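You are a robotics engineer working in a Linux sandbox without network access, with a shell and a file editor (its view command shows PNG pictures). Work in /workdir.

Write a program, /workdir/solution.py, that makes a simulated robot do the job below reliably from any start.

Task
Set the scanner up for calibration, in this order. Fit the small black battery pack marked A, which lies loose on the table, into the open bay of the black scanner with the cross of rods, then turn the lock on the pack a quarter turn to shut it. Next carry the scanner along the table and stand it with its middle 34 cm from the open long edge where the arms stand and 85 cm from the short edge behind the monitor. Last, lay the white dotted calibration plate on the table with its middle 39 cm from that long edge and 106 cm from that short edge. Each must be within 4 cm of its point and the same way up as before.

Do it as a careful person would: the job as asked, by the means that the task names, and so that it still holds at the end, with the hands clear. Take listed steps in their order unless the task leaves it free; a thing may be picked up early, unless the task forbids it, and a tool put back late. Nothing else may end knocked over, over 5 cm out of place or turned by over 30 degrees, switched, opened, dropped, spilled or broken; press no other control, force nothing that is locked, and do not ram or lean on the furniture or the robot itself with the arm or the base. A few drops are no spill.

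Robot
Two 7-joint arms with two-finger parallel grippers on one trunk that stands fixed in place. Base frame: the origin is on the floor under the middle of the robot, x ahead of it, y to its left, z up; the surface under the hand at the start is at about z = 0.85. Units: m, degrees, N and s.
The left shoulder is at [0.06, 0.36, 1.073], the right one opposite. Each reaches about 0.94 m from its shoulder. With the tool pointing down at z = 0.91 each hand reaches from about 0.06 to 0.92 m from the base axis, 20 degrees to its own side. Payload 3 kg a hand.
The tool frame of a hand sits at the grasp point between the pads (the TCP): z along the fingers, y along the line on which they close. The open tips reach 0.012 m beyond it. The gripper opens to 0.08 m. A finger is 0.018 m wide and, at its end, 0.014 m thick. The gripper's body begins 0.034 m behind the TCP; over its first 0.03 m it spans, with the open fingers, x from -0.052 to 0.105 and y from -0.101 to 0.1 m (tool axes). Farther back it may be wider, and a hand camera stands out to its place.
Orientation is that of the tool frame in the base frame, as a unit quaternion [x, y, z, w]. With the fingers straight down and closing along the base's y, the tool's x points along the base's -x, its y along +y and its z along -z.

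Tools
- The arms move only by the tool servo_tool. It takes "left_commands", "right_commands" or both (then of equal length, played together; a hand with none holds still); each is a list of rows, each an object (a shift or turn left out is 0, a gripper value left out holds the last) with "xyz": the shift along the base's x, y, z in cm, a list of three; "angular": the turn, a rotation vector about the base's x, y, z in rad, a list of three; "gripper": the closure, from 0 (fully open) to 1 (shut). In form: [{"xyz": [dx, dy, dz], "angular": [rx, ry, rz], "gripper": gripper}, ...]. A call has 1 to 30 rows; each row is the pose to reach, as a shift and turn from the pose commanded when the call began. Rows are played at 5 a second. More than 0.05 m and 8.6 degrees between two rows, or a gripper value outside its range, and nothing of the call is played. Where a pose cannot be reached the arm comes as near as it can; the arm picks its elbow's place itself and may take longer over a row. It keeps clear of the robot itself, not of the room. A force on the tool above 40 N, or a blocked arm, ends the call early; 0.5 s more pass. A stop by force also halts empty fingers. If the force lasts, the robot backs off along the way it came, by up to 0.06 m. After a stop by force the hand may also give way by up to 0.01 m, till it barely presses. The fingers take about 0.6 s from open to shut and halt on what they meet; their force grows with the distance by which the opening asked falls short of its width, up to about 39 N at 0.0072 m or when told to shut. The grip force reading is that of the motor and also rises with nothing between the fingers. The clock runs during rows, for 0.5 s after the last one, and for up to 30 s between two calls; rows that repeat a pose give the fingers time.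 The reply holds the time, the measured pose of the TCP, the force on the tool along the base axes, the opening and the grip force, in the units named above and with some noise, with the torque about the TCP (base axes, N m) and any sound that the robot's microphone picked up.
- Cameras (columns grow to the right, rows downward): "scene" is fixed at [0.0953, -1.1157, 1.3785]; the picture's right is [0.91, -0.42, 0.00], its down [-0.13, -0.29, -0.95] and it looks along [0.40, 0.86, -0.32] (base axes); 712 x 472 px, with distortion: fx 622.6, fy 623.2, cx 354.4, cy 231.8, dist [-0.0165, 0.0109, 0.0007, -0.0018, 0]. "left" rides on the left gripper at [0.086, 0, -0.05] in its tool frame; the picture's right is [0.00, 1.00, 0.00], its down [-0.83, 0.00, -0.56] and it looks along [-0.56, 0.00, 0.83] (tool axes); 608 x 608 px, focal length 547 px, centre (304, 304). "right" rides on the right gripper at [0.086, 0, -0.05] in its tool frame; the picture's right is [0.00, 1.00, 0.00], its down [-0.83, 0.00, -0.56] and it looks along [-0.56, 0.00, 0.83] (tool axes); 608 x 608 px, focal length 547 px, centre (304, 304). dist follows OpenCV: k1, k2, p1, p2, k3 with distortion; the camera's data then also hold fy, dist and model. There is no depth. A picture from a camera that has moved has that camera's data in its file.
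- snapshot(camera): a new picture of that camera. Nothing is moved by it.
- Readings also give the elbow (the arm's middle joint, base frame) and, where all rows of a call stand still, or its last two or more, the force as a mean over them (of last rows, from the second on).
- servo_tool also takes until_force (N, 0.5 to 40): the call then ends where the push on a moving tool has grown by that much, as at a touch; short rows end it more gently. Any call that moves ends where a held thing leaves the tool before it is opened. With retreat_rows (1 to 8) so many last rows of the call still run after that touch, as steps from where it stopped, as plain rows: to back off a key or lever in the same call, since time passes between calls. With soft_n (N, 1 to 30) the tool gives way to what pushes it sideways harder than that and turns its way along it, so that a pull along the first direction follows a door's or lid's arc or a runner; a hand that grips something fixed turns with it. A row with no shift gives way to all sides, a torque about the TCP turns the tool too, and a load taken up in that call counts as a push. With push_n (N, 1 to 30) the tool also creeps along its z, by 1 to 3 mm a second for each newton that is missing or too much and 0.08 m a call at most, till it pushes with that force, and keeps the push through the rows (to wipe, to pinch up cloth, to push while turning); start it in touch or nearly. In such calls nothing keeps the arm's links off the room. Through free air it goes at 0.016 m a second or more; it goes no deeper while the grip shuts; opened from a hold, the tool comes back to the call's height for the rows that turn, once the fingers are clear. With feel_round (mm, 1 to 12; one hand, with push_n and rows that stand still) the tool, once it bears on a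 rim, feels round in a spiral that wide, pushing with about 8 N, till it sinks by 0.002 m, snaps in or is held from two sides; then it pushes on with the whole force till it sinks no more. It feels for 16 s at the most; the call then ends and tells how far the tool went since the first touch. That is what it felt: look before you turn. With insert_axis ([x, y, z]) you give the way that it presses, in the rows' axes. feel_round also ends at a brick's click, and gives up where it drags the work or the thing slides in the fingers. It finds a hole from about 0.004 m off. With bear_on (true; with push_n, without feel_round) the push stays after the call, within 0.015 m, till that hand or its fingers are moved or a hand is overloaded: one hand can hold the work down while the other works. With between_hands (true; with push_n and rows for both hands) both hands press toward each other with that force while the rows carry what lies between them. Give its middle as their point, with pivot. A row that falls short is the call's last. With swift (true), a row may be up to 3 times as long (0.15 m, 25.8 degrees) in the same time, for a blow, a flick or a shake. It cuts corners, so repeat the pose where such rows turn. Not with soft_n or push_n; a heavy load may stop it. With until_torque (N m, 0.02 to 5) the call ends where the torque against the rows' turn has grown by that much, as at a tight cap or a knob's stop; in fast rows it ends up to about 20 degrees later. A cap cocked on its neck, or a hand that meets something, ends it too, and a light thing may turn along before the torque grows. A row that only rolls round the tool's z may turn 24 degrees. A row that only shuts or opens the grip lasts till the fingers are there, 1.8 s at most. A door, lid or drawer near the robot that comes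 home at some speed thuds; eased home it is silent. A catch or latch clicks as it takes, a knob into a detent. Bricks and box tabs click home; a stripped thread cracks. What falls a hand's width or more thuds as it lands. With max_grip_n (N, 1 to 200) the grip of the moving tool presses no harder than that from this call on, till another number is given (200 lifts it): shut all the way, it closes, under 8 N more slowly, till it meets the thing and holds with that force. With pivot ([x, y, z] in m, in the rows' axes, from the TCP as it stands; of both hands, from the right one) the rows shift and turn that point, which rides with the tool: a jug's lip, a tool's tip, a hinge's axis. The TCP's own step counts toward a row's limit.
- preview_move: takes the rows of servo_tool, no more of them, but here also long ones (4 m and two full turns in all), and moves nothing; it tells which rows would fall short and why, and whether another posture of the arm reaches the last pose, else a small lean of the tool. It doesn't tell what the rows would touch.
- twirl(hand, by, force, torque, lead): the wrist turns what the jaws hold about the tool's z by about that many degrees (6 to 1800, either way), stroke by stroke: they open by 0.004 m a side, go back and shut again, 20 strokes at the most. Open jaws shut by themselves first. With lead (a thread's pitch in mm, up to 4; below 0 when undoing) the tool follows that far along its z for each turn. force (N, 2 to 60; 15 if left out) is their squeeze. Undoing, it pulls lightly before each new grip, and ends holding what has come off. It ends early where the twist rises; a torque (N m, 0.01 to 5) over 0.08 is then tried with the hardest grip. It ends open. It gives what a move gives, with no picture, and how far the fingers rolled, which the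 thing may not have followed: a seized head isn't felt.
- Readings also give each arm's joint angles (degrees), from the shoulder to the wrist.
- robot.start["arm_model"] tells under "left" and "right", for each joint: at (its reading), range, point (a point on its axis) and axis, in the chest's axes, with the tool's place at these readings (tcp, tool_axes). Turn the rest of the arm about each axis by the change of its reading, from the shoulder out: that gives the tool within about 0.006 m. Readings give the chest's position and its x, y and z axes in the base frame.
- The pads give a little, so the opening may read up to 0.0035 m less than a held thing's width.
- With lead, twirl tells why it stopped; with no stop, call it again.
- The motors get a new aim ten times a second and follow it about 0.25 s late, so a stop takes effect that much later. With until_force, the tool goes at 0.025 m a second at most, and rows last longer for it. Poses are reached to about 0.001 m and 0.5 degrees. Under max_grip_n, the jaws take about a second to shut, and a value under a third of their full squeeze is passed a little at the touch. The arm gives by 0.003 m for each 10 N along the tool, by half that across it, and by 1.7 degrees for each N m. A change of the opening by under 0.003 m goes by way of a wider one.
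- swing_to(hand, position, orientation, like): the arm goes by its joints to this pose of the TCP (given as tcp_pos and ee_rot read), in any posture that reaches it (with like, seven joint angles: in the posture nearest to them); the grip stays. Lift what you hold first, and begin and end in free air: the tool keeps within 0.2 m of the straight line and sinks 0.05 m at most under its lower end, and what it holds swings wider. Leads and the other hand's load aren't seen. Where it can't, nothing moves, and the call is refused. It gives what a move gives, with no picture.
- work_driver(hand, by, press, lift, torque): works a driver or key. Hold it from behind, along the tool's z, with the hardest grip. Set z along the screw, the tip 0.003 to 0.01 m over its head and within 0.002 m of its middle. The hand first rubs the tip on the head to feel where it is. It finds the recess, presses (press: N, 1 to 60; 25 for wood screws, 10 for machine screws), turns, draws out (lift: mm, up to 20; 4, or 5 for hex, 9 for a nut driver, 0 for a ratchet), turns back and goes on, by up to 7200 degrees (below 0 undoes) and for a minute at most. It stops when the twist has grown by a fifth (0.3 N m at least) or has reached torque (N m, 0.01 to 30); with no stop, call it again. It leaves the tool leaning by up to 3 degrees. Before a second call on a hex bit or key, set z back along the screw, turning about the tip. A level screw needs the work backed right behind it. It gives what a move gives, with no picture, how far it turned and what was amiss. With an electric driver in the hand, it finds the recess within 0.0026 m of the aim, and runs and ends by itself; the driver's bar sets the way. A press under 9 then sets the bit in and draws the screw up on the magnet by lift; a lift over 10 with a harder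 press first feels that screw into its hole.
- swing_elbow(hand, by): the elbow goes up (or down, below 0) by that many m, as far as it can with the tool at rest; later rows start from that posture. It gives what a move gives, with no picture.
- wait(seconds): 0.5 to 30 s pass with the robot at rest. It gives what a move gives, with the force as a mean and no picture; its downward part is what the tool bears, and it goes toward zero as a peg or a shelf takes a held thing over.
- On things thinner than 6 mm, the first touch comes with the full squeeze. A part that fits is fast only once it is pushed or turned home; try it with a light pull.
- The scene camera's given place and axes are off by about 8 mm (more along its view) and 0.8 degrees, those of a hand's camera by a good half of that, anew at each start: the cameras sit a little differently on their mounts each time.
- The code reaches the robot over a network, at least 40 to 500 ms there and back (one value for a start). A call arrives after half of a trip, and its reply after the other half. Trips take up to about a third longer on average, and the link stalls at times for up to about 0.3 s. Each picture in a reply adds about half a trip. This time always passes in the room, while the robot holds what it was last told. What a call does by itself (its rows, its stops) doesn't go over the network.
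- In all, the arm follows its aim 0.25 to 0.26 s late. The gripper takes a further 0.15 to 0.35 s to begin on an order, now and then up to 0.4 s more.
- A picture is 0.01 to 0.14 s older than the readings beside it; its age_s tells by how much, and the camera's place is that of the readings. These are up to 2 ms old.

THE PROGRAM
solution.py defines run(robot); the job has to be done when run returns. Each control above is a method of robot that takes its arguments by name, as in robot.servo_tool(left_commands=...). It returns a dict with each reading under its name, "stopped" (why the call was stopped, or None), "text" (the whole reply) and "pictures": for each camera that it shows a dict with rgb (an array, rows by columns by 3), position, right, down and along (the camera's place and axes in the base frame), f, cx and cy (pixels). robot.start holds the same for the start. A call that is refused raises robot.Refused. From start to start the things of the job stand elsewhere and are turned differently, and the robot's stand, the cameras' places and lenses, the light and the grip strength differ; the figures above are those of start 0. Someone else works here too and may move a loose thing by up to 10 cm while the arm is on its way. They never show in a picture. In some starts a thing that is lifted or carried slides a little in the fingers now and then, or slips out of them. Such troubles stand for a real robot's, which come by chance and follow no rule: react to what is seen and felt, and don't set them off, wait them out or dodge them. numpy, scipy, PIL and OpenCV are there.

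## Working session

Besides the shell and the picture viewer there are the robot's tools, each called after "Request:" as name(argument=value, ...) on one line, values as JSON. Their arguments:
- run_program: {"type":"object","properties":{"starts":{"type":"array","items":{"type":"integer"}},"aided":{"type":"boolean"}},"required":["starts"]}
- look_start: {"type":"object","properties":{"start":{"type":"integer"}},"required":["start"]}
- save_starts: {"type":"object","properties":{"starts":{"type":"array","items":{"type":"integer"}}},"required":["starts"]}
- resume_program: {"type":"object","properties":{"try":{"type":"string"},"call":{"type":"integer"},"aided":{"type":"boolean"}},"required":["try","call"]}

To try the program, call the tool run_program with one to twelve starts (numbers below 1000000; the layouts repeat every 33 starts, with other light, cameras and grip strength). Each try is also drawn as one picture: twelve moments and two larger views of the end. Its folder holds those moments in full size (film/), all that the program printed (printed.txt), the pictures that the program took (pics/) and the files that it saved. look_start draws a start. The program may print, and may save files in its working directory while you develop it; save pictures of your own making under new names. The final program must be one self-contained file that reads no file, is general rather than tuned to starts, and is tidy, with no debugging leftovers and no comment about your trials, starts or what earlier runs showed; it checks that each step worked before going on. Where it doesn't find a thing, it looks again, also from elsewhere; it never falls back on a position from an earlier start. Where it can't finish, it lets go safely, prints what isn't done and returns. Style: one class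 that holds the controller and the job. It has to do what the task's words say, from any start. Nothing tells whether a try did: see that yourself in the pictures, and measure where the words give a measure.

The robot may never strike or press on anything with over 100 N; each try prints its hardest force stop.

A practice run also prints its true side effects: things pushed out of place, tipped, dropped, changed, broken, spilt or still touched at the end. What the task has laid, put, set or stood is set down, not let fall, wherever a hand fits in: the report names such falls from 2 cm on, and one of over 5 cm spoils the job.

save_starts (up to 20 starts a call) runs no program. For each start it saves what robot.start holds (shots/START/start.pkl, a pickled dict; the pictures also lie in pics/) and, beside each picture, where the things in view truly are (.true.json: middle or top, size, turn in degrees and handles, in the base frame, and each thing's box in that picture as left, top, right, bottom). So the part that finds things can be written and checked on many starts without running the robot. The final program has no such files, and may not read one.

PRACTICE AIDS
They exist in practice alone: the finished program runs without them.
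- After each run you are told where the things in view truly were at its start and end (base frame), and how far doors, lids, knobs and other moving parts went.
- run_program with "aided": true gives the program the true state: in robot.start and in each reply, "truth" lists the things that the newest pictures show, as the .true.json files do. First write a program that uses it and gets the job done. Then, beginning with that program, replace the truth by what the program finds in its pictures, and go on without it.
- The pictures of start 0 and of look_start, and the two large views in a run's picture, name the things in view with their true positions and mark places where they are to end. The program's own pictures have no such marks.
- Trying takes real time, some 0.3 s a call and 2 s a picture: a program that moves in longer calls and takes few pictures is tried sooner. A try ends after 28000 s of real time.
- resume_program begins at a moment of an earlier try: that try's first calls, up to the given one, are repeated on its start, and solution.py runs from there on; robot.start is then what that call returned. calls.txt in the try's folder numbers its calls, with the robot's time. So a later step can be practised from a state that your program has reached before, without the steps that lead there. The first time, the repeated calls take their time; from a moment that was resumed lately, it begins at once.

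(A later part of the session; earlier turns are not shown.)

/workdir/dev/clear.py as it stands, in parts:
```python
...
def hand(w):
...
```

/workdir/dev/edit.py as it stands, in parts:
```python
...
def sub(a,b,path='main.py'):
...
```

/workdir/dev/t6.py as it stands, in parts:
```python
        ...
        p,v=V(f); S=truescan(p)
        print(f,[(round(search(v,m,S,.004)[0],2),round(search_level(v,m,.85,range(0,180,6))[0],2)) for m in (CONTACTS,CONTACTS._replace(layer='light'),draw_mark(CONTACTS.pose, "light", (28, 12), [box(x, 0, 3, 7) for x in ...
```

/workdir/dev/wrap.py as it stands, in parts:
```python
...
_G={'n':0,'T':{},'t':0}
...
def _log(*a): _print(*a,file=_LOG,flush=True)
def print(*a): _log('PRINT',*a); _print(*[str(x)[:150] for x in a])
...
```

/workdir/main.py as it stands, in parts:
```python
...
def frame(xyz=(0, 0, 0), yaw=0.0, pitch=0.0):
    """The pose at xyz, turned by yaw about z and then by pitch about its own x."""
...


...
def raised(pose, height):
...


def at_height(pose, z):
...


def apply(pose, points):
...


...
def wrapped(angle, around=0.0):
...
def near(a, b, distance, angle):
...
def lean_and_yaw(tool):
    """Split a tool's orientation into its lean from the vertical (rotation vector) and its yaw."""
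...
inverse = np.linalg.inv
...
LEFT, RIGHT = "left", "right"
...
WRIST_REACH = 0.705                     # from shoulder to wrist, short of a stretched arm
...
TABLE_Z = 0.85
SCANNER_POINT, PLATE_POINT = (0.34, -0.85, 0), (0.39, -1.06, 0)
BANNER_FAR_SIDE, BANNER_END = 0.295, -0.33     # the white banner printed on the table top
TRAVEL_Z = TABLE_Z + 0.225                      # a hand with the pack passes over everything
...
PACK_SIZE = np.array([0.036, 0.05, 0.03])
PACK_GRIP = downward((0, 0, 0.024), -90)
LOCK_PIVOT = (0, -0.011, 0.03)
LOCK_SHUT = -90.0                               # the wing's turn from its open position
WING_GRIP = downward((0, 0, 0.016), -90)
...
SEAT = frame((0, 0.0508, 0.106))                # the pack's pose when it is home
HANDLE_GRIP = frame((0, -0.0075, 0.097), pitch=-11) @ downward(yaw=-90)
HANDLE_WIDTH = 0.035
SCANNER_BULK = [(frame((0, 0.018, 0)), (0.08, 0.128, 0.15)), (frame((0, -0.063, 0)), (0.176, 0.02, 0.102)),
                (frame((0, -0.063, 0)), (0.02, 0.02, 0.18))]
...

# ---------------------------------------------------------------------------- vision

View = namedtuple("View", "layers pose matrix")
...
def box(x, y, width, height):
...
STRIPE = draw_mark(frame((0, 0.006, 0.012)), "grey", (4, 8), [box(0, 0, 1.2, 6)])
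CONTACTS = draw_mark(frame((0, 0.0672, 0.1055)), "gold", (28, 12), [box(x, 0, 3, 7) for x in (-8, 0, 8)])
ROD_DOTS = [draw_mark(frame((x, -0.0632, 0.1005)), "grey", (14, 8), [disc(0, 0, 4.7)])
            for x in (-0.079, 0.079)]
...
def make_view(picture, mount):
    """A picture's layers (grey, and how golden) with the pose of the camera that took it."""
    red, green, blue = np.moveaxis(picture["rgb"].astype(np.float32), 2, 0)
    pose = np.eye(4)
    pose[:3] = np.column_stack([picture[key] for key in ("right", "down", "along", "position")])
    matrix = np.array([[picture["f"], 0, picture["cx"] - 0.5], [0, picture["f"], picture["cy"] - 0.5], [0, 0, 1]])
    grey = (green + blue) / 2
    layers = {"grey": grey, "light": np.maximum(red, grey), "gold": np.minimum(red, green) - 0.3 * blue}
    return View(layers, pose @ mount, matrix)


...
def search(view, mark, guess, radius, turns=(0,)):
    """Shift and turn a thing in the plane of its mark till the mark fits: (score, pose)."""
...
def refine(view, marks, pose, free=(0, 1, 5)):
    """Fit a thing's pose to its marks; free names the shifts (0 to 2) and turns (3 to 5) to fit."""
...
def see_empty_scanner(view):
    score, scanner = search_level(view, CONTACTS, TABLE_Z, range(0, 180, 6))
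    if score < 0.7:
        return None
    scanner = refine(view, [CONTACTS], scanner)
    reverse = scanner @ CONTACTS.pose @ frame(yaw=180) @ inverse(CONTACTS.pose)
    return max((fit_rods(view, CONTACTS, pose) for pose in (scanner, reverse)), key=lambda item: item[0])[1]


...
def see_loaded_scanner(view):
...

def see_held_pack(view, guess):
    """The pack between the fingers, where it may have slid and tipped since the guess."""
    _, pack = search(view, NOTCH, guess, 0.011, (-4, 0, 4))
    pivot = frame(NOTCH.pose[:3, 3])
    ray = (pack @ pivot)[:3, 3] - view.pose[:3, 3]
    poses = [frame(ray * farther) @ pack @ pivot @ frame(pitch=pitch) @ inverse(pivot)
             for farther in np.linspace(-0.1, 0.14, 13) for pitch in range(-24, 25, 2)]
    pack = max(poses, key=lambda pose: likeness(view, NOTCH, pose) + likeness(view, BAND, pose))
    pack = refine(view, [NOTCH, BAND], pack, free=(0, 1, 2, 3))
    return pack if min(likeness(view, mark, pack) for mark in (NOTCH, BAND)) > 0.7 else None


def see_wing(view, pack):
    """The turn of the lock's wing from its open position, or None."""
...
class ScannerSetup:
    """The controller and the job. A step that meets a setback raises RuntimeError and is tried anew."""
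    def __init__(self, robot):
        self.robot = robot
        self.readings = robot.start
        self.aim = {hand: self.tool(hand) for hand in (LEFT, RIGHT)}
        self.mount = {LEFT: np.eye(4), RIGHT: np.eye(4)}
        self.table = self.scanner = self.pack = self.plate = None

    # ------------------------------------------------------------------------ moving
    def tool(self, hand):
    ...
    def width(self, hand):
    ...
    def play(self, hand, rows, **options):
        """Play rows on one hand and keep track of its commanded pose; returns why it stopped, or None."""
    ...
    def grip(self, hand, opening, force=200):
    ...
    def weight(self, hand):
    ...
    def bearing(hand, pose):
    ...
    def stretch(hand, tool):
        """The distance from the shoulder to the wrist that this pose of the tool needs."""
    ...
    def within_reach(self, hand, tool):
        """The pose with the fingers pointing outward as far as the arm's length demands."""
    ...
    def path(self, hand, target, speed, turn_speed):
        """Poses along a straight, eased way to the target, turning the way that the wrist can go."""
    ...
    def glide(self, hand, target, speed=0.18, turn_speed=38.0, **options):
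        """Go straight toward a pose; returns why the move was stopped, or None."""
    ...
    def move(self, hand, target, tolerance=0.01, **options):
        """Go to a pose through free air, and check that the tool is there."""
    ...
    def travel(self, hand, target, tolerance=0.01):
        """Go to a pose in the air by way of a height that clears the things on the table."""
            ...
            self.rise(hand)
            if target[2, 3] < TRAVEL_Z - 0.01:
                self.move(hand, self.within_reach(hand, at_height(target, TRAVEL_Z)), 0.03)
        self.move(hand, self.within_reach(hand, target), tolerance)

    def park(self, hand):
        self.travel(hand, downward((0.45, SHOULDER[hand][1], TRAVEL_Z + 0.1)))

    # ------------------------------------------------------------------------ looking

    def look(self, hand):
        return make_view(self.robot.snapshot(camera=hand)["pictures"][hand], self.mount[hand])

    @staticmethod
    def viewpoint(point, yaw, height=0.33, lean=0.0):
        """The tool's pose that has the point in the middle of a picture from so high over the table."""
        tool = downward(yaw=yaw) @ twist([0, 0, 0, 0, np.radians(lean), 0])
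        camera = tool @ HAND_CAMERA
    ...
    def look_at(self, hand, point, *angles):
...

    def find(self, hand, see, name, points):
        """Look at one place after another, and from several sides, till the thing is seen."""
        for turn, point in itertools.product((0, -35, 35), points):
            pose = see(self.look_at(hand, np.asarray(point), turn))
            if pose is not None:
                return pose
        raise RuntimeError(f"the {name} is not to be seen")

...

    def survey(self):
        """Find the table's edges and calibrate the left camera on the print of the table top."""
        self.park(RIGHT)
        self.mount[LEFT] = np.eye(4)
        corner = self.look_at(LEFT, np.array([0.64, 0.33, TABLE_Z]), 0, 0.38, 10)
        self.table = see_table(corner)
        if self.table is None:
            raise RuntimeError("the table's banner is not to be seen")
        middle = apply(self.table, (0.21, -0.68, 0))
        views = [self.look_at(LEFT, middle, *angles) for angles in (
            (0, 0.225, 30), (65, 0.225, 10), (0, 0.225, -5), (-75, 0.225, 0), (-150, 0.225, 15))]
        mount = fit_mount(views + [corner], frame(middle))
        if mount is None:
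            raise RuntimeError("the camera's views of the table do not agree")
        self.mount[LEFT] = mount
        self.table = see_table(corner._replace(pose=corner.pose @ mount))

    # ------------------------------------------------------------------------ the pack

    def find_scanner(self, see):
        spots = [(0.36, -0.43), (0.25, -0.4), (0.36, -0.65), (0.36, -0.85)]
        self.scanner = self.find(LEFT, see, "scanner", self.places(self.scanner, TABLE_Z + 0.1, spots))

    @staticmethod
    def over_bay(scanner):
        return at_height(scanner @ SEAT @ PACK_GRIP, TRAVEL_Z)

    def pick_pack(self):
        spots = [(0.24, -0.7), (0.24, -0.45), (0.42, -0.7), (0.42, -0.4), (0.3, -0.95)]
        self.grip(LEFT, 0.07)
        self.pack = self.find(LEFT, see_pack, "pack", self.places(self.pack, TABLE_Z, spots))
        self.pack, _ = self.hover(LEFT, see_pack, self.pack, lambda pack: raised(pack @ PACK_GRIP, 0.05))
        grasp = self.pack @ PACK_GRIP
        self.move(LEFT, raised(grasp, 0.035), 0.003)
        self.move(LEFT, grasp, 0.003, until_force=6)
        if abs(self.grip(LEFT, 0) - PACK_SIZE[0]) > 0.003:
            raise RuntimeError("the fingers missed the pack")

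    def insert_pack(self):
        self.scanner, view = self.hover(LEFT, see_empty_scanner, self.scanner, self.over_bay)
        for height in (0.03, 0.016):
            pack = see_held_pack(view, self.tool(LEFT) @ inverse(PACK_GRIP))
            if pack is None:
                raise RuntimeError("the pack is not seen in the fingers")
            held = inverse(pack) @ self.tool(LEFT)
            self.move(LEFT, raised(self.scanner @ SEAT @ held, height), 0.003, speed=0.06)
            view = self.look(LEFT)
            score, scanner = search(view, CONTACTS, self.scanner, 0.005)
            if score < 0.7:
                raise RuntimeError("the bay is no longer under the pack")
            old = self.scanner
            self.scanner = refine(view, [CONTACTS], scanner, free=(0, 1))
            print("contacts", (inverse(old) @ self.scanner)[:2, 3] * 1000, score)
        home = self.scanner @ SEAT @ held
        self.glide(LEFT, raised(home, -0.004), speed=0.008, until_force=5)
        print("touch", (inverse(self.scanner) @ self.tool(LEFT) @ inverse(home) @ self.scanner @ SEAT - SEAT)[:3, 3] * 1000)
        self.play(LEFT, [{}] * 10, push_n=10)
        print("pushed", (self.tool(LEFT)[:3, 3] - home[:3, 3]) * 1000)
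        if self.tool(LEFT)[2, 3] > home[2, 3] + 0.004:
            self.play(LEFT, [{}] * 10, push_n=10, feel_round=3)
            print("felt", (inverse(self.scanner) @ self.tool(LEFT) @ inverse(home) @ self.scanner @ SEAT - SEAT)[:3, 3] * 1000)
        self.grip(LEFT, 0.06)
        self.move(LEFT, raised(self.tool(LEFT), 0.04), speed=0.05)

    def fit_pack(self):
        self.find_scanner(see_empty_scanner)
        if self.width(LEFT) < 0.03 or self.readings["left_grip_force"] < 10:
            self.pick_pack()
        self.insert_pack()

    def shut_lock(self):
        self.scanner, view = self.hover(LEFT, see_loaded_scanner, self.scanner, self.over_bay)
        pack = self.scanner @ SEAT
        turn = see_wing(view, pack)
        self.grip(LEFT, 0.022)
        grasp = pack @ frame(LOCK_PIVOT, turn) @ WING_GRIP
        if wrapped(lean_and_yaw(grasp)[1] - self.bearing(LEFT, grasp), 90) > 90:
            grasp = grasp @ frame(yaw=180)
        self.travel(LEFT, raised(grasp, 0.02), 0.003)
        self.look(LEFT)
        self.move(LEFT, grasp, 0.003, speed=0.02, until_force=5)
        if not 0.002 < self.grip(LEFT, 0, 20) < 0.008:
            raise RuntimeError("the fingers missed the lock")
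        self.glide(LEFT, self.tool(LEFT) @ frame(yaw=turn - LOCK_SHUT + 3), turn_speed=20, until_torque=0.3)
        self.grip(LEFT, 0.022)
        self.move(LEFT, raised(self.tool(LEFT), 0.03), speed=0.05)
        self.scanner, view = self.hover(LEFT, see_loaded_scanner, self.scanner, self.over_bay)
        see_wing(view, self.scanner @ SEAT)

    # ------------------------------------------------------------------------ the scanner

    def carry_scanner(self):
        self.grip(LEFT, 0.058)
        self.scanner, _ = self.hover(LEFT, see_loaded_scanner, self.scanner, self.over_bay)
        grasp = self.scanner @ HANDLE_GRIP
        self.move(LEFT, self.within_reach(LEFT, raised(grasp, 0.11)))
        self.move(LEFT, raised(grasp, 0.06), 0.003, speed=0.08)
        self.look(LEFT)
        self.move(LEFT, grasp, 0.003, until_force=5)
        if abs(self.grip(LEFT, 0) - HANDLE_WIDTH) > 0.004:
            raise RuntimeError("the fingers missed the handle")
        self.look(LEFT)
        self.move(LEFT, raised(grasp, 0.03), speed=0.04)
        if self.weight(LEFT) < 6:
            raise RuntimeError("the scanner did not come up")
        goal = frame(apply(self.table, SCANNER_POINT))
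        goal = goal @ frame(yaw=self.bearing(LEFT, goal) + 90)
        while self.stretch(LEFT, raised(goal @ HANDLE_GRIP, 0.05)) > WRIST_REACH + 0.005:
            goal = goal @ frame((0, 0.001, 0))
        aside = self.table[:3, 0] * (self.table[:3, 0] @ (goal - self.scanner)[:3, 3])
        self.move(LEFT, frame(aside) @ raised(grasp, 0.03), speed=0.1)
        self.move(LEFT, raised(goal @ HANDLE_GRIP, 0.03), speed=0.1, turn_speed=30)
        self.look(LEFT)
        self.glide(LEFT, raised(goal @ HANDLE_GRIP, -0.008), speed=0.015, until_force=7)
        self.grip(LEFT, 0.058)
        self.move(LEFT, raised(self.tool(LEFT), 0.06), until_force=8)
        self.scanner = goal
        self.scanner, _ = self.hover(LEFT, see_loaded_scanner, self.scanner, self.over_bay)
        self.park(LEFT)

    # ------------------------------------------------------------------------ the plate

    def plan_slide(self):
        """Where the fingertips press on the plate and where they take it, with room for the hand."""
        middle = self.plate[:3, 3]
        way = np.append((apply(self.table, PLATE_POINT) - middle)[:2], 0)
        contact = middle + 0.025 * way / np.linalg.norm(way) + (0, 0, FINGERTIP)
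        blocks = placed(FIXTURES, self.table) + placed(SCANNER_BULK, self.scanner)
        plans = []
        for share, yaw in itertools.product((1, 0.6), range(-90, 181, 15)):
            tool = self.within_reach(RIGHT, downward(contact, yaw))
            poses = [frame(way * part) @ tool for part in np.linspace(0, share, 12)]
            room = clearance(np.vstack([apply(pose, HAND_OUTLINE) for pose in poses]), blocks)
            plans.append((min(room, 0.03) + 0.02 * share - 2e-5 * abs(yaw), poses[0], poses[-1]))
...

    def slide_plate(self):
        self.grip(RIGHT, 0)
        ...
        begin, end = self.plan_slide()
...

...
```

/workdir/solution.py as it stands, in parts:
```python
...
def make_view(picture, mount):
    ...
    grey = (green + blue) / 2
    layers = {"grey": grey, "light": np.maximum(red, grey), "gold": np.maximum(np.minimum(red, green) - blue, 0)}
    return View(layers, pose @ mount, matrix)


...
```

```bash
cd /workdir && cat > /tmp/e.py <<'EOF'
import sys,re; sys.path.insert(0,'dev')
from edit import *
sub('''"gold", (28, 12), [box(x, 0, 3, 7) for x in (-8, 0, 8)])
''','''"light", (28, 12), [box(x, 0, 3, 7) for x in (-8, 0, 8)])
SHADED_CONTACTS = CONTACTS._replace(layer="gold")
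''')
sub('np.minimum(red, green) - 0.3 * blue}','np.maximum(np.minimum(red, green) - blue, 0)}')
sub('''range(0, 180, 6))
    if score < 0.7:''','''range(0, 180, 6))
    if score < 0.8:''')
sub('BANNER_END = 0.295, -0.33','BANNER_END = 0.295, -0.327')
s=open('main.py').read()
a=s.index('    def find(self'); b=s.index('    def survey(self'); c=s.index('    # ------------------------------------------------------------------------ the pack')
d=s.index('    def plan_slide(self'); e=s.index('    def slide_plate(self')
s=s[:a]+'''    def find(self, hand, name, see):
        """Look where the thing last was, then at other spots and from other sides, till it is seen."""
        height, spots = SEARCH[name]
        points = [self.seen[name][:3, 3]] if name in self.seen else []
        points += [apply(self.table, (*spot, 0)) for spot in spots]
        for yaw, point in itertools.product((0, -60, 50), points):
            behind = apply(frame((*point[:2], TABLE_Z + height), yaw), (0.04, 0, 0))
            pose = see(self.look_at(hand, behind, yaw))
            if pose is not None:
                self.seen[name] = pose
                return pose
        raise RuntimeError(f"the {name} is not to be seen")

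    def hover(self, hand, name, see, above):
        """Bring the hand over a thing and follow it till it is seen to stay put: (pose, view)."""
        pose = self.seen.get(name)
        for _ in range(5):
            before = self.find(hand, name, see) if pose is None else pose
            self.travel(hand, above(before))
            view = self.look(hand)
            pose = see(view)
            if pose is not None:
                self.seen[name] = pose
                if near(before, pose, 0.012, 8):
                    return pose, view
        raise RuntimeError(f"the {name} is not seen from close by")

    def off_point(self, pose, point):
        return np.linalg.norm((pose[:3, 3] - apply(self.table, point))[:2])

'''+s[b:c]+'''    # ------------------------------------------------------------------------ the pack

    @staticmethod
    def over_bay(scanner):
        return at_height(scanner @ SEAT @ PACK_GRIP, TRAVEL_Z)

    def pick_pack(self):
        self.grip(LEFT, 0.07)
        pack, _ = self.hover(LEFT, PACK, see_pack, lambda pose: raised(pose @ PACK_GRIP, 0.05))
        self.move(LEFT, raised(pack @ PACK_GRIP, 0.035), 0.003)
        self.move(LEFT, pack @ PACK_GRIP, 0.003, until_force=6)
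        self.take(PACK, PACK_SIZE[0])

    def insert_pack(self):
        scanner, view = self.hover(LEFT, SCANNER, see_empty_scanner, self.over_bay)
        for height in (0.03, 0.016):
            pack = see_held_pack(view, self.tool(LEFT) @ inverse(PACK_GRIP))
            if pack is None:
                raise RuntimeError("the pack is not seen in the fingers")
            hold = inverse(pack) @ self.tool(LEFT)
            self.move(LEFT, raised(scanner @ SEAT @ hold, height), 0.003, until_force=5)
            view = self.look(LEFT)
            score, found = search(view, SHADED_CONTACTS, scanner, 0.005)
            print("contacts", (inverse(scanner) @ found)[:2, 3] * 1000, score)
            if score < 0.7:
                raise RuntimeError("the bay is no longer under the pack")
            scanner = refine(view, [SHADED_CONTACTS], found, free=(0, 1))
        home = scanner @ SEAT @ hold
        self.glide(LEFT, raised(home, -0.004), speed=0.008, until_force=5)
        print("touch", (inverse(scanner) @ self.tool(LEFT) @ inverse(hold) - SEAT)[:3, 3] * 1000, "snap" in self.readings["text"])
        self.play(LEFT, [{}] * 8, push_n=8)
        if self.tool(LEFT)[2, 3] > home[2, 3] + 0.006:
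            self.play(LEFT, [{}] * 10, push_n=10, feel_round=3)
            print("felt", (inverse(scanner) @ self.tool(LEFT) @ inverse(hold) - SEAT)[:3, 3] * 1000)
        if self.tool(LEFT)[2, 3] > home[2, 3] + 0.006:
            raise RuntimeError("the pack does not go into the bay")
        self.let_go()

    def fit_pack(self):
        """Leaves the pack in the bay, as seen from above with the hand clear."""
        for _ in range(3):
            if self.held != PACK:
                _, view = self.hover(LEFT, SCANNER, see_scanner, self.over_bay)
                if see_loaded_scanner(view) is not None:
                    return
                self.pick_pack()
            self.insert_pack()
        raise RuntimeError("the pack does not stay in the bay")

    def shut_lock(self):
        for _ in range(3):
            self.grip(LEFT, HANDLE_OPENING)
            scanner, view = self.hover(LEFT, SCANNER, see_loaded_scanner, self.over_bay)
            turn = see_wing(view, scanner @ SEAT)
            if turn is None:
                raise RuntimeError("the lock's wing is not to be seen")
            if turn < LOCK_SHUT + 5:
                return
            grasp = scanner @ SEAT @ frame(LOCK_PIVOT, turn) @ WING_GRIP
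            if wrapped(lean_and_yaw(grasp)[1] - self.bearing(LEFT, grasp), 90) > 90:
                grasp = grasp @ frame(yaw=180)
            self.grip(LEFT, 0.025)
            self.travel(LEFT, raised(grasp, 0.05))
            self.move(LEFT, grasp, 0.003, until_force=5)
            if not 0.002 < self.grip(LEFT, 0, 20) < 0.008:
                raise RuntimeError("the fingers missed the lock")
            self.glide(LEFT, grasp @ frame(yaw=turn - LOCK_SHUT + 3), turn_speed=20, until_torque=0.3)
            self.grip(LEFT, 0.025)
            self.move(LEFT, raised(self.tool(LEFT), 0.03), speed=0.05)
        raise RuntimeError("the lock does not shut")

    # ------------------------------------------------------------------------ the scanner

    def pick_scanner(self, scanner):
        grasp = scanner @ HANDLE_GRIP
        self.move(LEFT, self.within_reach(LEFT, raised(grasp, 0.11)))
        self.move(LEFT, raised(grasp, 0.06), 0.003, until_force=5)
        self.move(LEFT, grasp, 0.003, until_force=5)
        self.take(SCANNER, HANDLE_WIDTH)
        self.move(LEFT, raised(grasp, CARRY_HEIGHT), speed=0.04)
        if self.weight(LEFT) < 6:
            raise RuntimeError("the scanner did not come up")

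    def carry_scanner(self):
        """Carry it low and slowly, clear of the rail, and turn its bay to the shoulder to gain reach."""
        goal = frame(apply(self.table, SCANNER_POINT))
        goal = goal @ frame(yaw=self.bearing(LEFT, goal) + 90)
        while self.stretch(LEFT, raised(goal @ HANDLE_GRIP, 0.05)) > WRIST_REACH + 0.005:
            goal = goal @ frame((0, 0.001, 0))
        for _ in range(3):
            scanner, _ = self.hover(LEFT, SCANNER, see_loaded_scanner, self.over_bay)
            if self.off_point(scanner, SCANNER_POINT) < 0.025:
                return self.park(LEFT)
            self.pick_scanner(scanner)
            aside = frame(self.table[:3, 0] * (self.table[:3, 0] @ (goal - scanner)[:3, 3])) @ scanner
            for pose in (aside, goal):
                self.move(LEFT, raised(pose @ HANDLE_GRIP, CARRY_HEIGHT), speed=0.025, turn_speed=14, until_force=6)
            self.set_down()
        raise RuntimeError("the scanner does not stay at its point")

    # ------------------------------------------------------------------------ the plate

'''+s[d:e].replace('plan_slide(self)','plan_slide(self, plate)').replace('self.plate','plate').replace('self.scanner','self.seen[SCANNER]')+'''    def over_plate(self, plate):
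        return self.viewpoint(plate[:3, 3], lean_and_yaw(self.plan_slide(plate)[0])[1], 0.26)

    def lay_plate(self):
        """The plate is wider than the fingers open, so they press on its face and slide it."""
        for _ in range(4):
            if self.off_point(self.find(RIGHT, PLATE, see_plate), PLATE_POINT) < 0.018:
                return self.park(RIGHT)
            self.grip(RIGHT, 0)
            plate, _ = self.hover(RIGHT, PLATE, see_plate, self.over_plate)
            begin, end = self.plan_slide(plate)
            self.travel(RIGHT, raised(begin, 0.03))
            if not self.glide(RIGHT, raised(begin, -0.007), speed=0.02, until_force=4):
                raise RuntimeError("the fingers found no plate")
            self.play(RIGHT, [{}] * 5, push_n=12)
            self.glide(RIGHT, at_height(end, self.tool(RIGHT)[2, 3]), speed=0.04, push_n=12)
            self.seen[PLATE] = frame((self.tool(RIGHT) - begin)[:3, 3]) @ plate
            self.move(RIGHT, raised(self.tool(RIGHT), 0.03), speed=0.05)
        raise RuntimeError("the plate does not come to its point")

    # ------------------------------------------------------------------------ the whole job

    def recover(self):
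        """After a setback, keep a pack that is still held; otherwise free the hand."""
        if self.width(LEFT) < 0.03:
            self.held = None
        if self.held == SCANNER:
            self.set_down()
        elif self.held is None:
            self.let_go()

    def attempt(self, step):
        for retry in range(6):
            try:
                if retry:
                    self.recover()
                step()
                return True
            except (RuntimeError, self.robot.Refused) as setback:
                print(f"{step.__name__}: {setback}")
        return False

    def run(self):
        for step in (self.survey, self.fit_pack, self.shut_lock, self.carry_scanner, self.lay_plate):
            if not self.attempt(step):
                return


def run(robot):
    ScannerSetup(robot).run()
'''
open('main.py','w').write(s)
sub('''        self.table = self.scanner = self.pack = self.plate = None
''','''        self.table = None
        self.seen = {}
        self.held = None
''')
sub('''    # ------------------------------------------------------------------------ looking
''','''    # ------------------------------------------------------------------------ holding

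    def take(self, name, width):
        if abs(self.grip(LEFT, 0) - width) > 0.003:
            raise RuntimeError(f"the fingers missed the {name}")
        self.held = name

    def let_go(self):
        self.grip(LEFT, HANDLE_OPENING)
        self.held = None
        if self.tool(LEFT)[2, 3] < TRAVEL_Z - 0.05:
            self.move(LEFT, raised(self.tool(LEFT), 0.05), until_force=12)

    def set_down(self):
        """Lower what the left hand holds till the table bears it, and let go."""
        lowest = TABLE_Z + (HANDLE_GRIP if self.held == SCANNER else PACK_GRIP)[2, 3]
        self.glide(LEFT, at_height(self.tool(LEFT), lowest - 0.006), speed=0.015, until_force=8)
        self.let_go()

    # ------------------------------------------------------------------------ looking
''')
sub('''HANDLE_WIDTH = 0.035
''','''HANDLE_WIDTH, HANDLE_OPENING = 0.035, 0.058
CARRY_HEIGHT = 0.03
''')
sub('''# ---------------------------------------------------------------------------- vision
''','''# For each thing, the height of its marks and the spots of the table at which to look for it.
PACK, SCANNER, PLATE = "pack", "scanner", "plate"
SEARCH = {PACK: (0.03, [(0.24, -0.7), (0.24, -0.45), (0.42, -0.7), (0.42, -0.4), (0.3, -0.95)]),
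          SCANNER: (0.1, [(0.36, -0.43), (0.25, -0.4), (0.36, -0.62), (0.34, -0.82)]),
          PLATE: (0.016, [(0.32, -1.17), (0.2, -1.2), (0.43, -1.17), (0.25, -1.0), (0.25, -1.35)])}

# ---------------------------------------------------------------------------- vision
''')
sub('''def see_held_pack(''','''def see_scanner(view):
    scanner = see_empty_scanner(view)
    return see_loaded_scanner(view) if scanner is None else scanner


def see_held_pack(''')
EOF
python /tmp/e.py; cat main.py dev/wrap.py > solution.py; python -c "import main"
cat >> dev/wrap.py <<'EOF'
    T=_G['T']; t=T['scanning table middle']['top']; x0,y0=t[0]-.385,t[1]+.9
    s,p,b=[np.array(T[n]['centre']) if n in T else np.zeros(3) for n in('laser scanner','calibration plate','battery pack')]
    _log(f"RESULT scanner {np.hypot(s[0]-x0-.34,s[1]-y0+.85)*1000:.0f} plate {np.hypot(p[0]-x0-.39,p[1]-y0+1.06)*1000:.0f} packz {b[2]} lock {T['scanner battery lock']['now']} t {_G['job'].readings['time']}")
EOF
cat main.py dev/wrap.py > solution.py
```

```text
(no output)
```

Request:
run_program(starts=[0,6,7,9,10,11,12,13,14,15,16,17], aided=true)

```text
start 0: the program ran to its end; ended at 240 s after 115 calls; force stops 0; side effects: none; picture: runs/012_start0/film.png
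truly, at the start (base frame, m): laser scanner middle [0.729, 0.418, 0.939], turned 40.0 degrees; scanner battery lock middle [0.6, 0.089, 0.885], turned to 90.0 degrees (shut 0.0, open 90.0); scanning table middle top [0.775, -0.07, 0.85], turned 0.0 degrees; calibration plate middle [0.638, -0.346, 0.858], turned 110.0 degrees; scanning table near end top [0.78, -0.23, 0.85], turned 0.0 degrees; battery pack middle [0.6, 0.1, 0.865], turned 0.0 degrees; upright monitor middle [0.64, 0.711, 1.185], turned 0.0 degrees
truly, at the end (base frame, m): laser scanner middle [0.729, -0.02, 0.939], turned 61.0 degrees; scanner battery lock middle [0.694, -0.001, 0.992], turned to 0.0 degrees (shut 0.0, open 90.0); scanning table middle top [0.775, -0.07, 0.85], turned 0.0 degrees; calibration plate middle [0.775, -0.234, 0.858], turned 110.0 degrees; scanning table near end top [0.78, -0.23, 0.85], turned 0.0 degrees; upright monitor middle [0.64, 0.711, 1.185], turned 0.0 degrees; scan button middle [0.722, -0.55, 0.904], slid to -0.0 (shut 0.0, open 0.003); clear button middle [0.722, -0.595, 0.904], slid to -0.0 (shut 0.0, open 0.003)
truly, parts that move: scanner battery lock turns from 0 (shut) to 90 (open) degrees: 90 at the start, -0 to 90 on the way, 0 at the end; print button slides from 0 (shut) to 3 (open) mm: -0 at the start, -0 to -0 on the way, -0 at the end; scan button slides from 0 (shut) to 3 (open) mm: -0 at the start, -0 to -0 on the way, -0 at the end; mode dial turns from -55 (shut) to 55 (open) degrees: -55 at the start, -55 to -55 on the way, -55 at the end; clear button slides from 0 (shut) to 3 (open) mm: -0 at the start, -0 to -0 on the way, -0 at the end; zero button slides from 0 (shut) to 3 (open) mm: -0 at the start, -0 to -0 on the way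, -0 at the end; gauge lifting lever turns from 0 (shut) to 70 (open) degrees: -0 at the start, -0 to -0 on the way, -0 at the end; light button slides from 0 (shut) to 3 (open) mm: -0 at the start, -0 to -0 on the way, -0 at the end
contacts [ 0.  -0.5] 0.9457834959030151
contacts [ 0. -0.] 0.9434888958930969
touch [ 0.177  -1.222  -1.5096] True

start 6: the program ran to its end; ended at 283 s after 131 calls; force stops 0; side effects: none; picture: runs/012_start6/film.png
truly, at the start (base frame, m): laser scanner middle [0.758, 0.38, 0.939], turned -57.0 degrees; scanner battery lock middle [0.6, 0.039, 0.885], turned to 90.0 degrees (shut 0.0, open 90.0); scanning table middle top [0.775, -0.12, 0.85], turned 0.0 degrees; calibration plate middle [0.663, -0.389, 0.858], turned -114.0 degrees; scanning table near end top [0.78, -0.28, 0.85], turned 0.0 degrees; battery pack middle [0.6, 0.05, 0.865], turned 0.0 degrees; upright monitor middle [0.64, 0.661, 1.185], turned 0.0 degrees
truly, at the end (base frame, m): laser scanner middle [0.729, -0.069, 0.939], turned 57.0 degrees; scanner battery lock middle [0.696, -0.048, 0.992], turned to 0.0 degrees (shut 0.0, open 90.0); scanning table middle top [0.775, -0.12, 0.85], turned 0.0 degrees; calibration plate middle [0.777, -0.287, 0.858], turned -115.0 degrees; scanning table near end top [0.78, -0.28, 0.85], turned 0.0 degrees; upright monitor middle [0.64, 0.661, 1.185], turned 0.0 degrees; battery pack middle [0.687, -0.042, 0.971], turned 57.0 degrees
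truly, parts that move: scanner battery lock turns from 0 (shut) to 90 (open) degrees: 90 at the start, -0 to 90 on the way, 0 at the end; scan button slides from 0 (shut) to 3 (open) mm: -0 at the start, -0 to -0 on the way, -0 at the end; mode dial turns from -55 (shut) to 55 (open) degrees: -55 at the start, -55 to -55 on the way, -55 at the end; clear button slides from 0 (shut) to 3 (open) mm: -0 at the start, -0 to -0 on the way, -0 at the end; print button slides from 0 (shut) to 3 (open) mm: -0 at the start, -0 to -0 on the way, -0 at the end; main switch turns from 0 (shut) to 90 (open) degrees: 90 at the start, 90 to 90 on the way, 90 at the end
contacts [-0.  -0.5] 0.9483769536018372
contacts [ 0.5 -0. ] 0.893776535987854
touch [-0.3648 -0.1474  0.3901] True
carry_scanner: stopped in row 9 (left hand): the force on the tool changed by as much as was asked; the commanded pose now lies on the row's line, as

start 7: the program ran to its end; ended at 262 s after 128 calls; force stops 0; side effects: none; picture: runs/012_start7/film.png
truly, at the start (base frame, m): laser scanner middle [0.717, 0.353, 0.939], turned -66.0 degrees; scanner battery lock middle [0.6, 0.039, 0.885], turned to 90.0 degrees (shut 0.0, open 90.0); scanning table middle top [0.775, -0.12, 0.85], turned 0.0 degrees; calibration plate middle [0.677, -0.287, 0.858], turned 139.0 degrees; scanning table near end top [0.78, -0.28, 0.85], turned 0.0 degrees; battery pack middle [0.6, 0.05, 0.865], turned 0.0 degrees; upright monitor middle [0.64, 0.661, 1.185], turned 0.0 degrees
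truly, at the end (base frame, m): laser scanner middle [0.734, -0.072, 0.939], turned 57.0 degrees; scanner battery lock middle [0.701, -0.051, 0.992], turned to 0.0 degrees (shut 0.0, open 90.0); scanning table middle top [0.775, -0.12, 0.85], turned 0.0 degrees; calibration plate middle [0.782, -0.283, 0.858], turned 139.0 degrees; scanning table near end top [0.78, -0.28, 0.85], turned 0.0 degrees; upright monitor middle [0.64, 0.661, 1.185], turned 0.0 degrees; battery pack middle [0.691, -0.045, 0.971], turned 56.0 degrees
truly, parts that move: scanner battery lock turns from 0 (shut) to 90 (open) degrees: 90 at the start, -0 to 90 on the way, 0 at the end; scan button slides from 0 (shut) to 3 (open) mm: -0 at the start, -0 to -0 on the way, -0 at the end; mode dial turns from -55 (shut) to 55 (open) degrees: -55 at the start, -55 to -55 on the way, -55 at the end; zero button slides from 0 (shut) to 3 (open) mm: -0 at the start, -0 to -0 on the way, -0 at the end
contacts [ 0.5 -0.5] 0.9238699078559875
contacts [-0. -0.] 0.900937557220459
touch [-0.1192 -0.272  -0.1758] True

start 9: the program ran to its end; ended at 294 s after 145 calls; force stops 0; side effects: none; picture: runs/012_start9/film.png
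truly, at the start (base frame, m): laser scanner middle [0.79, 0.374, 0.939], turned 75.0 degrees; scanner battery lock middle [0.65, 0.089, 0.885], turned to 90.0 degrees (shut 0.0, open 90.0); scanning table middle top [0.825, -0.07, 0.85], turned 0.0 degrees; calibration plate middle [0.65, -0.442, 0.858], turned -1.0 degrees; scanning table near end top [0.83, -0.23, 0.85], turned 0.0 degrees; battery pack middle [0.65, 0.1, 0.865], turned 0.0 degrees; upright monitor middle [0.69, 0.711, 1.185], turned 0.0 degrees
truly, at the end (base frame, m): laser scanner middle [0.781, -0.018, 0.939], turned 62.0 degrees; scanner battery lock middle [0.746, 0.001, 0.992], turned to 0.0 degrees (shut 0.0, open 90.0); scanning table middle top [0.825, -0.07, 0.85], turned 0.0 degrees; calibration plate middle [0.829, -0.221, 0.858], turned 0.0 degrees; scanning table near end top [0.83, -0.23, 0.85], turned 0.0 degrees; upright monitor middle [0.69, 0.711, 1.185], turned 0.0 degrees
truly, parts that move: scanner battery lock turns from 0 (shut) to 90 (open) degrees: 90 at the start, -0 to 90 on the way, 0 at the end; scan button slides from 0 (shut) to 3 (open) mm: -0 at the start, -0 to -0 on the way, -0 at the end; mode dial turns from -55 (shut) to 55 (open) degrees: -55 at the start, -55 to -55 on the way, -55 at the end; clear button slides from 0 (shut) to 3 (open) mm: -0 at the start, -0 to -0 on the way, -0 at the end; print button slides from 0 (shut) to 3 (open) mm: -0 at the start, -0 to -0 on the way, -0 at the end; light button slides from 0 (shut) to 3 (open) mm: -0 at the start, -0 to -0 on the way, -0 at the end; main switch turns from 0 (shut) to 90 (open) degrees: 90 at the start, 90 to 90 on the way, 90 at the end; cell top drawer slides from 0 (shut) to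 400 (open) mm: 0 at the start, 0 to 0 on the way, 0 at the end
contacts [0.5 0. ] 0.960184633731842
contacts [ 0.5 -0.5] 0.888586699962616
touch [-0.7466  1.1354  1.297 ] True
carry_scanner: stopped in row 13 (left hand): the force on the tool changed by as much as was asked; the commanded pose now lies on the row's line, as

start 10: the program ran to its end; ended at 251 s after 124 calls; force stops 0; side effects: none; picture: runs/012_start10/film.png
truly, at the start (base frame, m): laser scanner middle [0.781, 0.333, 0.939], turned 95.0 degrees; scanner battery lock middle [0.6, 0.039, 0.885], turned to 90.0 degrees (shut 0.0, open 90.0); scanning table middle top [0.775, -0.12, 0.85], turned 0.0 degrees; calibration plate middle [0.699, -0.461, 0.858], turned 45.0 degrees; scanning table near end top [0.78, -0.28, 0.85], turned 0.0 degrees; upright monitor middle [0.64, 0.661, 1.185], turned 0.0 degrees; battery pack middle [0.6, 0.05, 0.865], turned 0.0 degrees
truly, at the end (base frame, m): laser scanner middle [0.728, -0.073, 0.939], turned 57.0 degrees; scanner battery lock middle [0.695, -0.052, 0.992], turned to 0.5 degrees (shut 0.0, open 90.0); scanning table middle top [0.775, -0.12, 0.85], turned 0.0 degrees; calibration plate middle [0.776, -0.286, 0.858], turned 46.0 degrees; scanning table near end top [0.78, -0.28, 0.85], turned 0.0 degrees; upright monitor middle [0.64, 0.661, 1.185], turned 0.0 degrees; battery pack middle [0.685, -0.045, 0.971], turned 56.0 degrees
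truly, parts that move: scanner battery lock turns from 0 (shut) to 90 (open) degrees: 90 at the start, 0.5 to 90 on the way, 0.5 at the end; scan button slides from 0 (shut) to 3 (open) mm: -0 at the start, -0 to -0 on the way, -0 at the end; clear button slides from 0 (shut) to 3 (open) mm: -0 at the start, -0 to -0 on the way, -0 at the end; mode dial turns from -55 (shut) to 55 (open) degrees: -55 at the start, -55 to -55 on the way, -55 at the end; print button slides from 0 (shut) to 3 (open) mm: -0 at the start, -0 to -0 on the way, -0 at the end; zero button slides from 0 (shut) to 3 (open) mm: -0 at the start, -0 to -0 on the way, -0 at the end; gauge plunger slides from 0 (shut) to 28 (open) mm: -0 at the start, -0 to -0 on the way, -0 at the end; rotary table switch turns from 0 (shut) to 90 (open) degrees: 0 at the start, 0 to 0 on the way, 0 at the end
contacts [ 0.  -0.5] 0.9363139271736145
contacts [0.  0.5] 0.9377815127372742
touch [ 0.1907 -0.3401  0.2966] True
shut_lock: the fingers missed the lock

start 11: the program ran to its end; ended at 249 s after 125 calls; force stops 0; side effects: none; picture: runs/012_start11/film.png
truly, at the start (base frame, m): laser scanner middle [0.669, 0.363, 0.939], turned 64.0 degrees; scanner battery lock middle [0.55, 0.039, 0.885], turned to 90.0 degrees (shut 0.0, open 90.0); scanning table middle top [0.725, -0.12, 0.85], turned 0.0 degrees; calibration plate middle [0.585, -0.282, 0.858], turned 39.0 degrees; scanning table near end top [0.73, -0.28, 0.85], turned 0.0 degrees; upright monitor middle [0.59, 0.661, 1.185], turned 0.0 degrees; battery pack middle [0.55, 0.05, 0.865], turned 0.0 degrees
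truly, at the end (base frame, m): laser scanner middle [0.678, -0.071, 0.939], turned 55.0 degrees; scanner battery lock middle [0.646, -0.049, 0.992], turned to 0.0 degrees (shut 0.0, open 90.0); scanning table middle top [0.725, -0.12, 0.85], turned 0.0 degrees; calibration plate middle [0.725, -0.283, 0.858], turned 41.0 degrees; scanning table near end top [0.73, -0.28, 0.85], turned 0.0 degrees; upright monitor middle [0.59, 0.661, 1.185], turned 0.0 degrees; battery pack middle [0.637, -0.042, 0.971], turned 53.0 degrees; scan button middle [0.672, -0.6, 0.904], slid to -0.0 (shut 0.0, open 0.003)
truly, parts that move: scanner battery lock turns from 0 (shut) to 90 (open) degrees: 90 at the start, -0 to 90 on the way, 0 at the end; scan button slides from 0 (shut) to 3 (open) mm: -0 at the start, -0 to -0 on the way, -0 at the end; mode dial turns from -55 (shut) to 55 (open) degrees: -55 at the start, -55 to -55 on the way, -55 at the end; cell top drawer slides from 0 (shut) to 400 (open) mm: 0 at the start, 0 to 0 on the way, 0 at the end; cell middle drawer slides from 0 (shut) to 400 (open) mm: 0 at the start, 0 to 0 on the way, 0 at the end; clear button slides from 0 (shut) to 3 (open) mm: -0 at the start, -0 to -0 on the way, -0 at the end; print button slides from 0 (shut) to 3 (open) mm: -0 at the start, -0 to -0 on the way, -0 at the end; light button slides from 0 (shut) to 3 (open) mm: -0 at the start, -0 to -0 on the way, -0 at the end
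contacts [ 0.5 -0.5] 0.9445675015449524
contacts [0. 0.] 0.9164050817489624
touch [-0.2592  0.0539  0.0397] True
lay_plate: the fingers found no plate

start 12: the program ran to its end; ended at 765 s after 351 calls; force stops 0; side effects: scanner/cap tipped; picture: runs/012_start12/film.png
truly, at the start (base frame, m): laser scanner middle [0.716, 0.383, 0.939], turned -76.0 degrees; scanner battery lock middle [0.6, 0.039, 0.885], turned to 90.0 degrees (shut 0.0, open 90.0); scanning table middle top [0.775, -0.12, 0.85], turned 0.0 degrees; calibration plate middle [0.598, -0.374, 0.858], turned 99.0 degrees; scanning table near end top [0.78, -0.28, 0.85], turned 0.0 degrees; upright monitor middle [0.64, 0.661, 1.185], turned 0.0 degrees; battery pack middle [0.6, 0.05, 0.865], turned 0.0 degrees
truly, at the end (base frame, m): laser scanner middle [0.716, 0.383, 0.939], turned -76.0 degrees; scanning table middle top [0.775, -0.12, 0.85], turned 0.0 degrees; calibration plate middle [0.598, -0.374, 0.858], turned 99.0 degrees; scanning table near end top [0.78, -0.28, 0.85], turned 0.0 degrees; battery pack middle [0.543, 0.053, 0.868], turned 138.0 degrees
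truly, parts that move: scanner battery lock turns from 0 (shut) to 90 (open) degrees: 90 at the start, 89.9 to 90 on the way, 89.9 at the end
fit_pack: stopped in row 9 (left hand): the held thing left the tool; the commanded pose is now the measured one
fit_pack: the pack is not to be seen
fit_pack: the pack is not to be seen
fit_pack: the pack is not to be seen
fit_pack: the pack is not to be seen
fit_pack: the pack is not to be seen

start 13: the program ran to its end; ended at 261 s after 124 calls; force stops 0; side effects: none; picture: runs/012_start13/film.png
truly, at the start (base frame, m): laser scanner middle [0.745, 0.415, 0.939], turned -12.0 degrees; scanner battery lock middle [0.6, 0.089, 0.885], turned to 90.0 degrees (shut 0.0, open 90.0); scanning table middle top [0.775, -0.07, 0.85], turned 0.0 degrees; calibration plate middle [0.542, -0.432, 0.858], turned 21.0 degrees; scanning table near end top [0.78, -0.23, 0.85], turned 0.0 degrees; upright monitor middle [0.64, 0.711, 1.185], turned 0.0 degrees; battery pack middle [0.6, 0.1, 0.865], turned 0.0 degrees
truly, at the end (base frame, m): laser scanner middle [0.734, -0.023, 0.939], turned 61.0 degrees; scanner battery lock middle [0.699, -0.003, 0.992], turned to 0.0 degrees (shut 0.0, open 90.0); scanning table middle top [0.775, -0.07, 0.85], turned 0.0 degrees; calibration plate middle [0.781, -0.238, 0.858], turned 20.0 degrees; scanning table near end top [0.78, -0.23, 0.85], turned 0.0 degrees; upright monitor middle [0.64, 0.711, 1.185], turned 0.0 degrees; scan button middle [0.722, -0.55, 0.904], slid to -0.0 (shut 0.0, open 0.003)
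truly, parts that move: scanner battery lock turns from 0 (shut) to 90 (open) degrees: 90 at the start, -0 to 90 on the way, 0 at the end; scan button slides from 0 (shut) to 3 (open) mm: -0 at the start, -0 to -0 on the way, -0 at the end; mode dial turns from -55 (shut) to 55 (open) degrees: -55 at the start, -55 to -55 on the way, -55 at the end; clear button slides from 0 (shut) to 3 (open) mm: -0 at the start, -0 to -0 on the way, -0 at the end; print button slides from 0 (shut) to 3 (open) mm: -0 at the start, -0 to -0 on the way, -0 at the end; light button slides from 0 (shut) to 3 (open) mm: -0 at the start, -0 to -0 on the way, -0 at the end; cell top drawer slides from 0 (shut) to 400 (open) mm: 0 at the start, 0 to 0 on the way, 0 at the end; cell middle drawer slides from 0 (shut) to 400 (open) mm: 0 at the start, 0 to 0 on the way, 0 at the end
contacts [ 0.  -0.5] 0.9279454946517944
contacts [0. 0.] 0.9622513651847839
touch [-0.1245  0.4196  1.0455] True

start 14: the program ran to its end; ended at 258 s after 116 calls; force stops 0; side effects: none; picture: runs/012_start14/film.png
truly, at the start (base frame, m): laser scanner middle [0.746, 0.404, 0.939], turned -161.0 degrees; scanner battery lock middle [0.6, 0.089, 0.885], turned to 90.0 degrees (shut 0.0, open 90.0); scanning table middle top [0.775, -0.07, 0.85], turned 0.0 degrees; calibration plate middle [0.689, -0.337, 0.858], turned -94.0 degrees; scanning table near end top [0.78, -0.23, 0.85], turned 0.0 degrees
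truly, at the end (base frame, m): laser scanner middle [0.73, -0.018, 0.939], turned 61.0 degrees; scanner battery lock middle [0.695, 0.001, 0.992], turned to 0.0 degrees (shut 0.0, open 90.0); scanning table middle top [0.775, -0.07, 0.85], turned 0.0 degrees; calibration plate middle [0.78, -0.232, 0.858], turned -94.0 degrees; scanning table near end top [0.78, -0.23, 0.85], turned 0.0 degrees; upright monitor middle [0.64, 0.711, 1.185], turned 0.0 degrees; scan button middle [0.722, -0.55, 0.904], slid to -0.0 (shut 0.0, open 0.003)
truly, parts that move: scanner battery lock turns from 0 (shut) to 90 (open) degrees: 90 at the start, -0 to 90 on the way, 0 at the end; scan button slides from 0 (shut) to 3 (open) mm: -0 at the start, -0 to -0 on the way, -0 at the end; mode dial turns from -55 (shut) to 55 (open) degrees: -55 at the start, -55 to -55 on the way, -55 at the end; clear button slides from 0 (shut) to 3 (open) mm: -0 at the start, -0 to -0 on the way, -0 at the end; main switch turns from 0 (shut) to 90 (open) degrees: 90 at the start, 90 to 90 on the way, 90 at the end; cell top drawer slides from 0 (shut) to 400 (open) mm: 0 at the start, 0 to 0 on the way, 0 at the end
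contacts [0.  0.5] 0.9627873301506042
contacts [-0.  0.] 0.9180861115455627
touch [-0.1212 -0.169   0.3184] True

start 15: the program ran to its end; ended at 309 s after 132 calls; force stops 0; side effects: none; picture: runs/012_start15/film.png
truly, at the start (base frame, m): laser scanner middle [0.725, 0.337, 0.939], turned -36.0 degrees; scanner battery lock middle [0.6, 0.039, 0.885], turned to 90.0 degrees (shut 0.0, open 90.0); scanning table middle top [0.775, -0.12, 0.85], turned 0.0 degrees; calibration plate middle [0.765, -0.477, 0.86], turned -79.0 degrees; scanning table near end top [0.78, -0.28, 0.85], turned 0.0 degrees; upright monitor middle [0.64, 0.661, 1.185], turned 0.0 degrees; battery pack middle [0.6, 0.05, 0.865], turned 0.0 degrees; scan button middle [0.722, -0.6, 0.904], slid to -0.0 (shut 0.0, open 0.003)
truly, at the end (base frame, m): laser scanner middle [0.734, -0.068, 0.939], turned 57.0 degrees; scanner battery lock middle [0.701, -0.047, 0.992], turned to 0.0 degrees (shut 0.0, open 90.0); scanning table middle top [0.775, -0.12, 0.85], turned 0.0 degrees; calibration plate middle [0.79, -0.283, 0.858], turned -79.0 degrees; scanning table near end top [0.78, -0.28, 0.85], turned 0.0 degrees; upright monitor middle [0.64, 0.661, 1.185], turned 0.0 degrees; battery pack middle [0.691, -0.041, 0.971], turned 57.0 degrees
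truly, parts that move: scanner battery lock turns from 0 (shut) to 90 (open) degrees: 90 at the start, -0 to 90 on the way, 0 at the end; scan button slides from 0 (shut) to 3 (open) mm: -0 at the start, -0 to -0 on the way, -0 at the end; mode dial turns from -55 (shut) to 55 (open) degrees: -55 at the start, -55 to -55 on the way, -55 at the end; clear button slides from 0 (shut) to 3 (open) mm: -0 at the start, -0 to -0 on the way, -0 at the end; print button slides from 0 (shut) to 3 (open) mm: -0 at the start, -0 to -0 on the way, -0 at the end; gauge lifting lever turns from 0 (shut) to 70 (open) degrees: -0 at the start, -0 to -0 on the way, -0 at the end; zero button slides from 0 (shut) to 3 (open) mm: -0 at the start, -0 to -0 on the way, -0 at the end; gauge plunger slides from 0 (shut) to 28 (open) mm: -0 at the start, -0 to -0 on the way, -0 at the end
contacts [-0.5 -0.5] 0.9622774720191956
contacts [0. 0.] 0.9461822509765625
touch [ 0.1168 -0.5567 -1.2374] True
carry_scanner: stopped in row 28 (left hand): the force on the tool changed by as much as was asked; the commanded pose now lies on the row's line, as

start 16: the program ran to its end; ended at 377 s after 151 calls; force stops 0; side effects: none; picture: runs/012_start16/film.png
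truly, at the start (base frame, m): laser scanner middle [0.759, 0.362, 0.939], turned -126.0 degrees; scanner battery lock middle [0.6, 0.039, 0.885], turned to 90.0 degrees (shut 0.0, open 90.0); scanning table middle top [0.775, -0.12, 0.85], turned 0.0 degrees; calibration plate middle [0.701, -0.469, 0.858], turned -106.0 degrees; scanning table near end top [0.78, -0.28, 0.85], turned 0.0 degrees; upright monitor middle [0.64, 0.661, 1.185], turned 0.0 degrees; battery pack middle [0.6, 0.05, 0.865], turned 0.0 degrees
truly, at the end (base frame, m): laser scanner middle [0.73, -0.07, 0.939], turned 57.0 degrees; scanner battery lock middle [0.696, -0.048, 0.992], turned to 0.0 degrees (shut 0.0, open 90.0); scanning table middle top [0.775, -0.12, 0.85], turned 0.0 degrees; calibration plate middle [0.779, -0.281, 0.858], turned -106.0 degrees; scanning table near end top [0.78, -0.28, 0.85], turned 0.0 degrees; upright monitor middle [0.64, 0.661, 1.185], turned 0.0 degrees; battery pack middle [0.687, -0.042, 0.971], turned 56.0 degrees
truly, parts that move: scanner battery lock turns from 0 (shut) to 90 (open) degrees: 90 at the start, -0 to 90 on the way, 0 at the end; scan button slides from 0 (shut) to 3 (open) mm: -0 at the start, -0 to -0 on the way, -0 at the end; clear button slides from 0 (shut) to 3 (open) mm: -0 at the start, -0 to -0 on the way, -0 at the end; mode dial turns from -55 (shut) to 55 (open) degrees: -55 at the start, -55 to -55 on the way, -55 at the end; gauge lifting lever turns from 0 (shut) to 70 (open) degrees: -0 at the start, -0 to -0 on the way, -0 at the end; zero button slides from 0 (shut) to 3 (open) mm: -0 at the start, -0 to -0 on the way, -0 at the end; gauge plunger slides from 0 (shut) to 28 (open) mm: -0 at the start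, -0 to -0 on the way, -0 at the end; rotary table switch turns from 0 (shut) to 90 (open) degrees: 0 at the start, 0 to 0 on the way, 0 at the end
contacts [-0.5  0. ] 0.9584433436393738
contacts [ 0. -0.] 0.89215087890625
touch [0.0271 0.3503 7.9645] False
carry_scanner: stopped in row 22 (left hand): the force on the tool changed by as much as was asked; the commanded pose now lies on the row's line, as
carry_scanner: stopped in row 25 (left hand): the force on the tool changed by as much as was asked; the commanded pose now lies on the row's line, as

start 17: the program ran to its end; ended at 237 s after 115 calls; force stops 0; side effects: none; picture: runs/012_start17/film.png
truly, at the start (base frame, m): laser scanner middle [0.768, 0.295, 0.939], turned -20.0 degrees; scanner battery lock middle [0.6, -0.011, 0.885], turned to 90.0 degrees (shut 0.0, open 90.0); scanning table middle top [0.775, -0.17, 0.85], turned 0.0 degrees; calibration plate middle [0.663, -0.439, 0.858], turned -44.0 degrees; scanning table near end top [0.78, -0.33, 0.85], turned 0.0 degrees; battery pack middle [0.6, 0.0, 0.865], turned 0.0 degrees
truly, at the end (base frame, m): laser scanner middle [0.727, -0.118, 0.939], turned 54.0 degrees; scanner battery lock middle [0.695, -0.095, 0.992], turned to 0.0 degrees (shut 0.0, open 90.0); scanning table middle top [0.775, -0.17, 0.85], turned 0.0 degrees; calibration plate middle [0.785, -0.335, 0.858], turned -45.0 degrees; scanning table near end top [0.78, -0.33, 0.85], turned 0.0 degrees; upright monitor middle [0.64, 0.611, 1.185], turned 0.0 degrees; battery pack middle [0.686, -0.089, 0.971], turned 53.0 degrees
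truly, parts that move: scanner battery lock turns from 0 (shut) to 90 (open) degrees: 90 at the start, -0 to 90 on the way, 0 at the end; scan button slides from 0 (shut) to 3 (open) mm: -0 at the start, -0 to -0 on the way, -0 at the end; mode dial turns from -55 (shut) to 55 (open) degrees: -55 at the start, -55 to -55 on the way, -55 at the end; cell top drawer slides from 0 (shut) to 400 (open) mm: 0 at the start, 0 to 0 on the way, 0 at the end; rotary table switch turns from 0 (shut) to 90 (open) degrees: 0 at the start, 0 to 0 on the way, 0 at the end
contacts [-0.  -0.5] 0.9387726187705994
contacts [0. 0.] 0.9679279923439026
touch [0.1223 0.6838 1.4217] True
```

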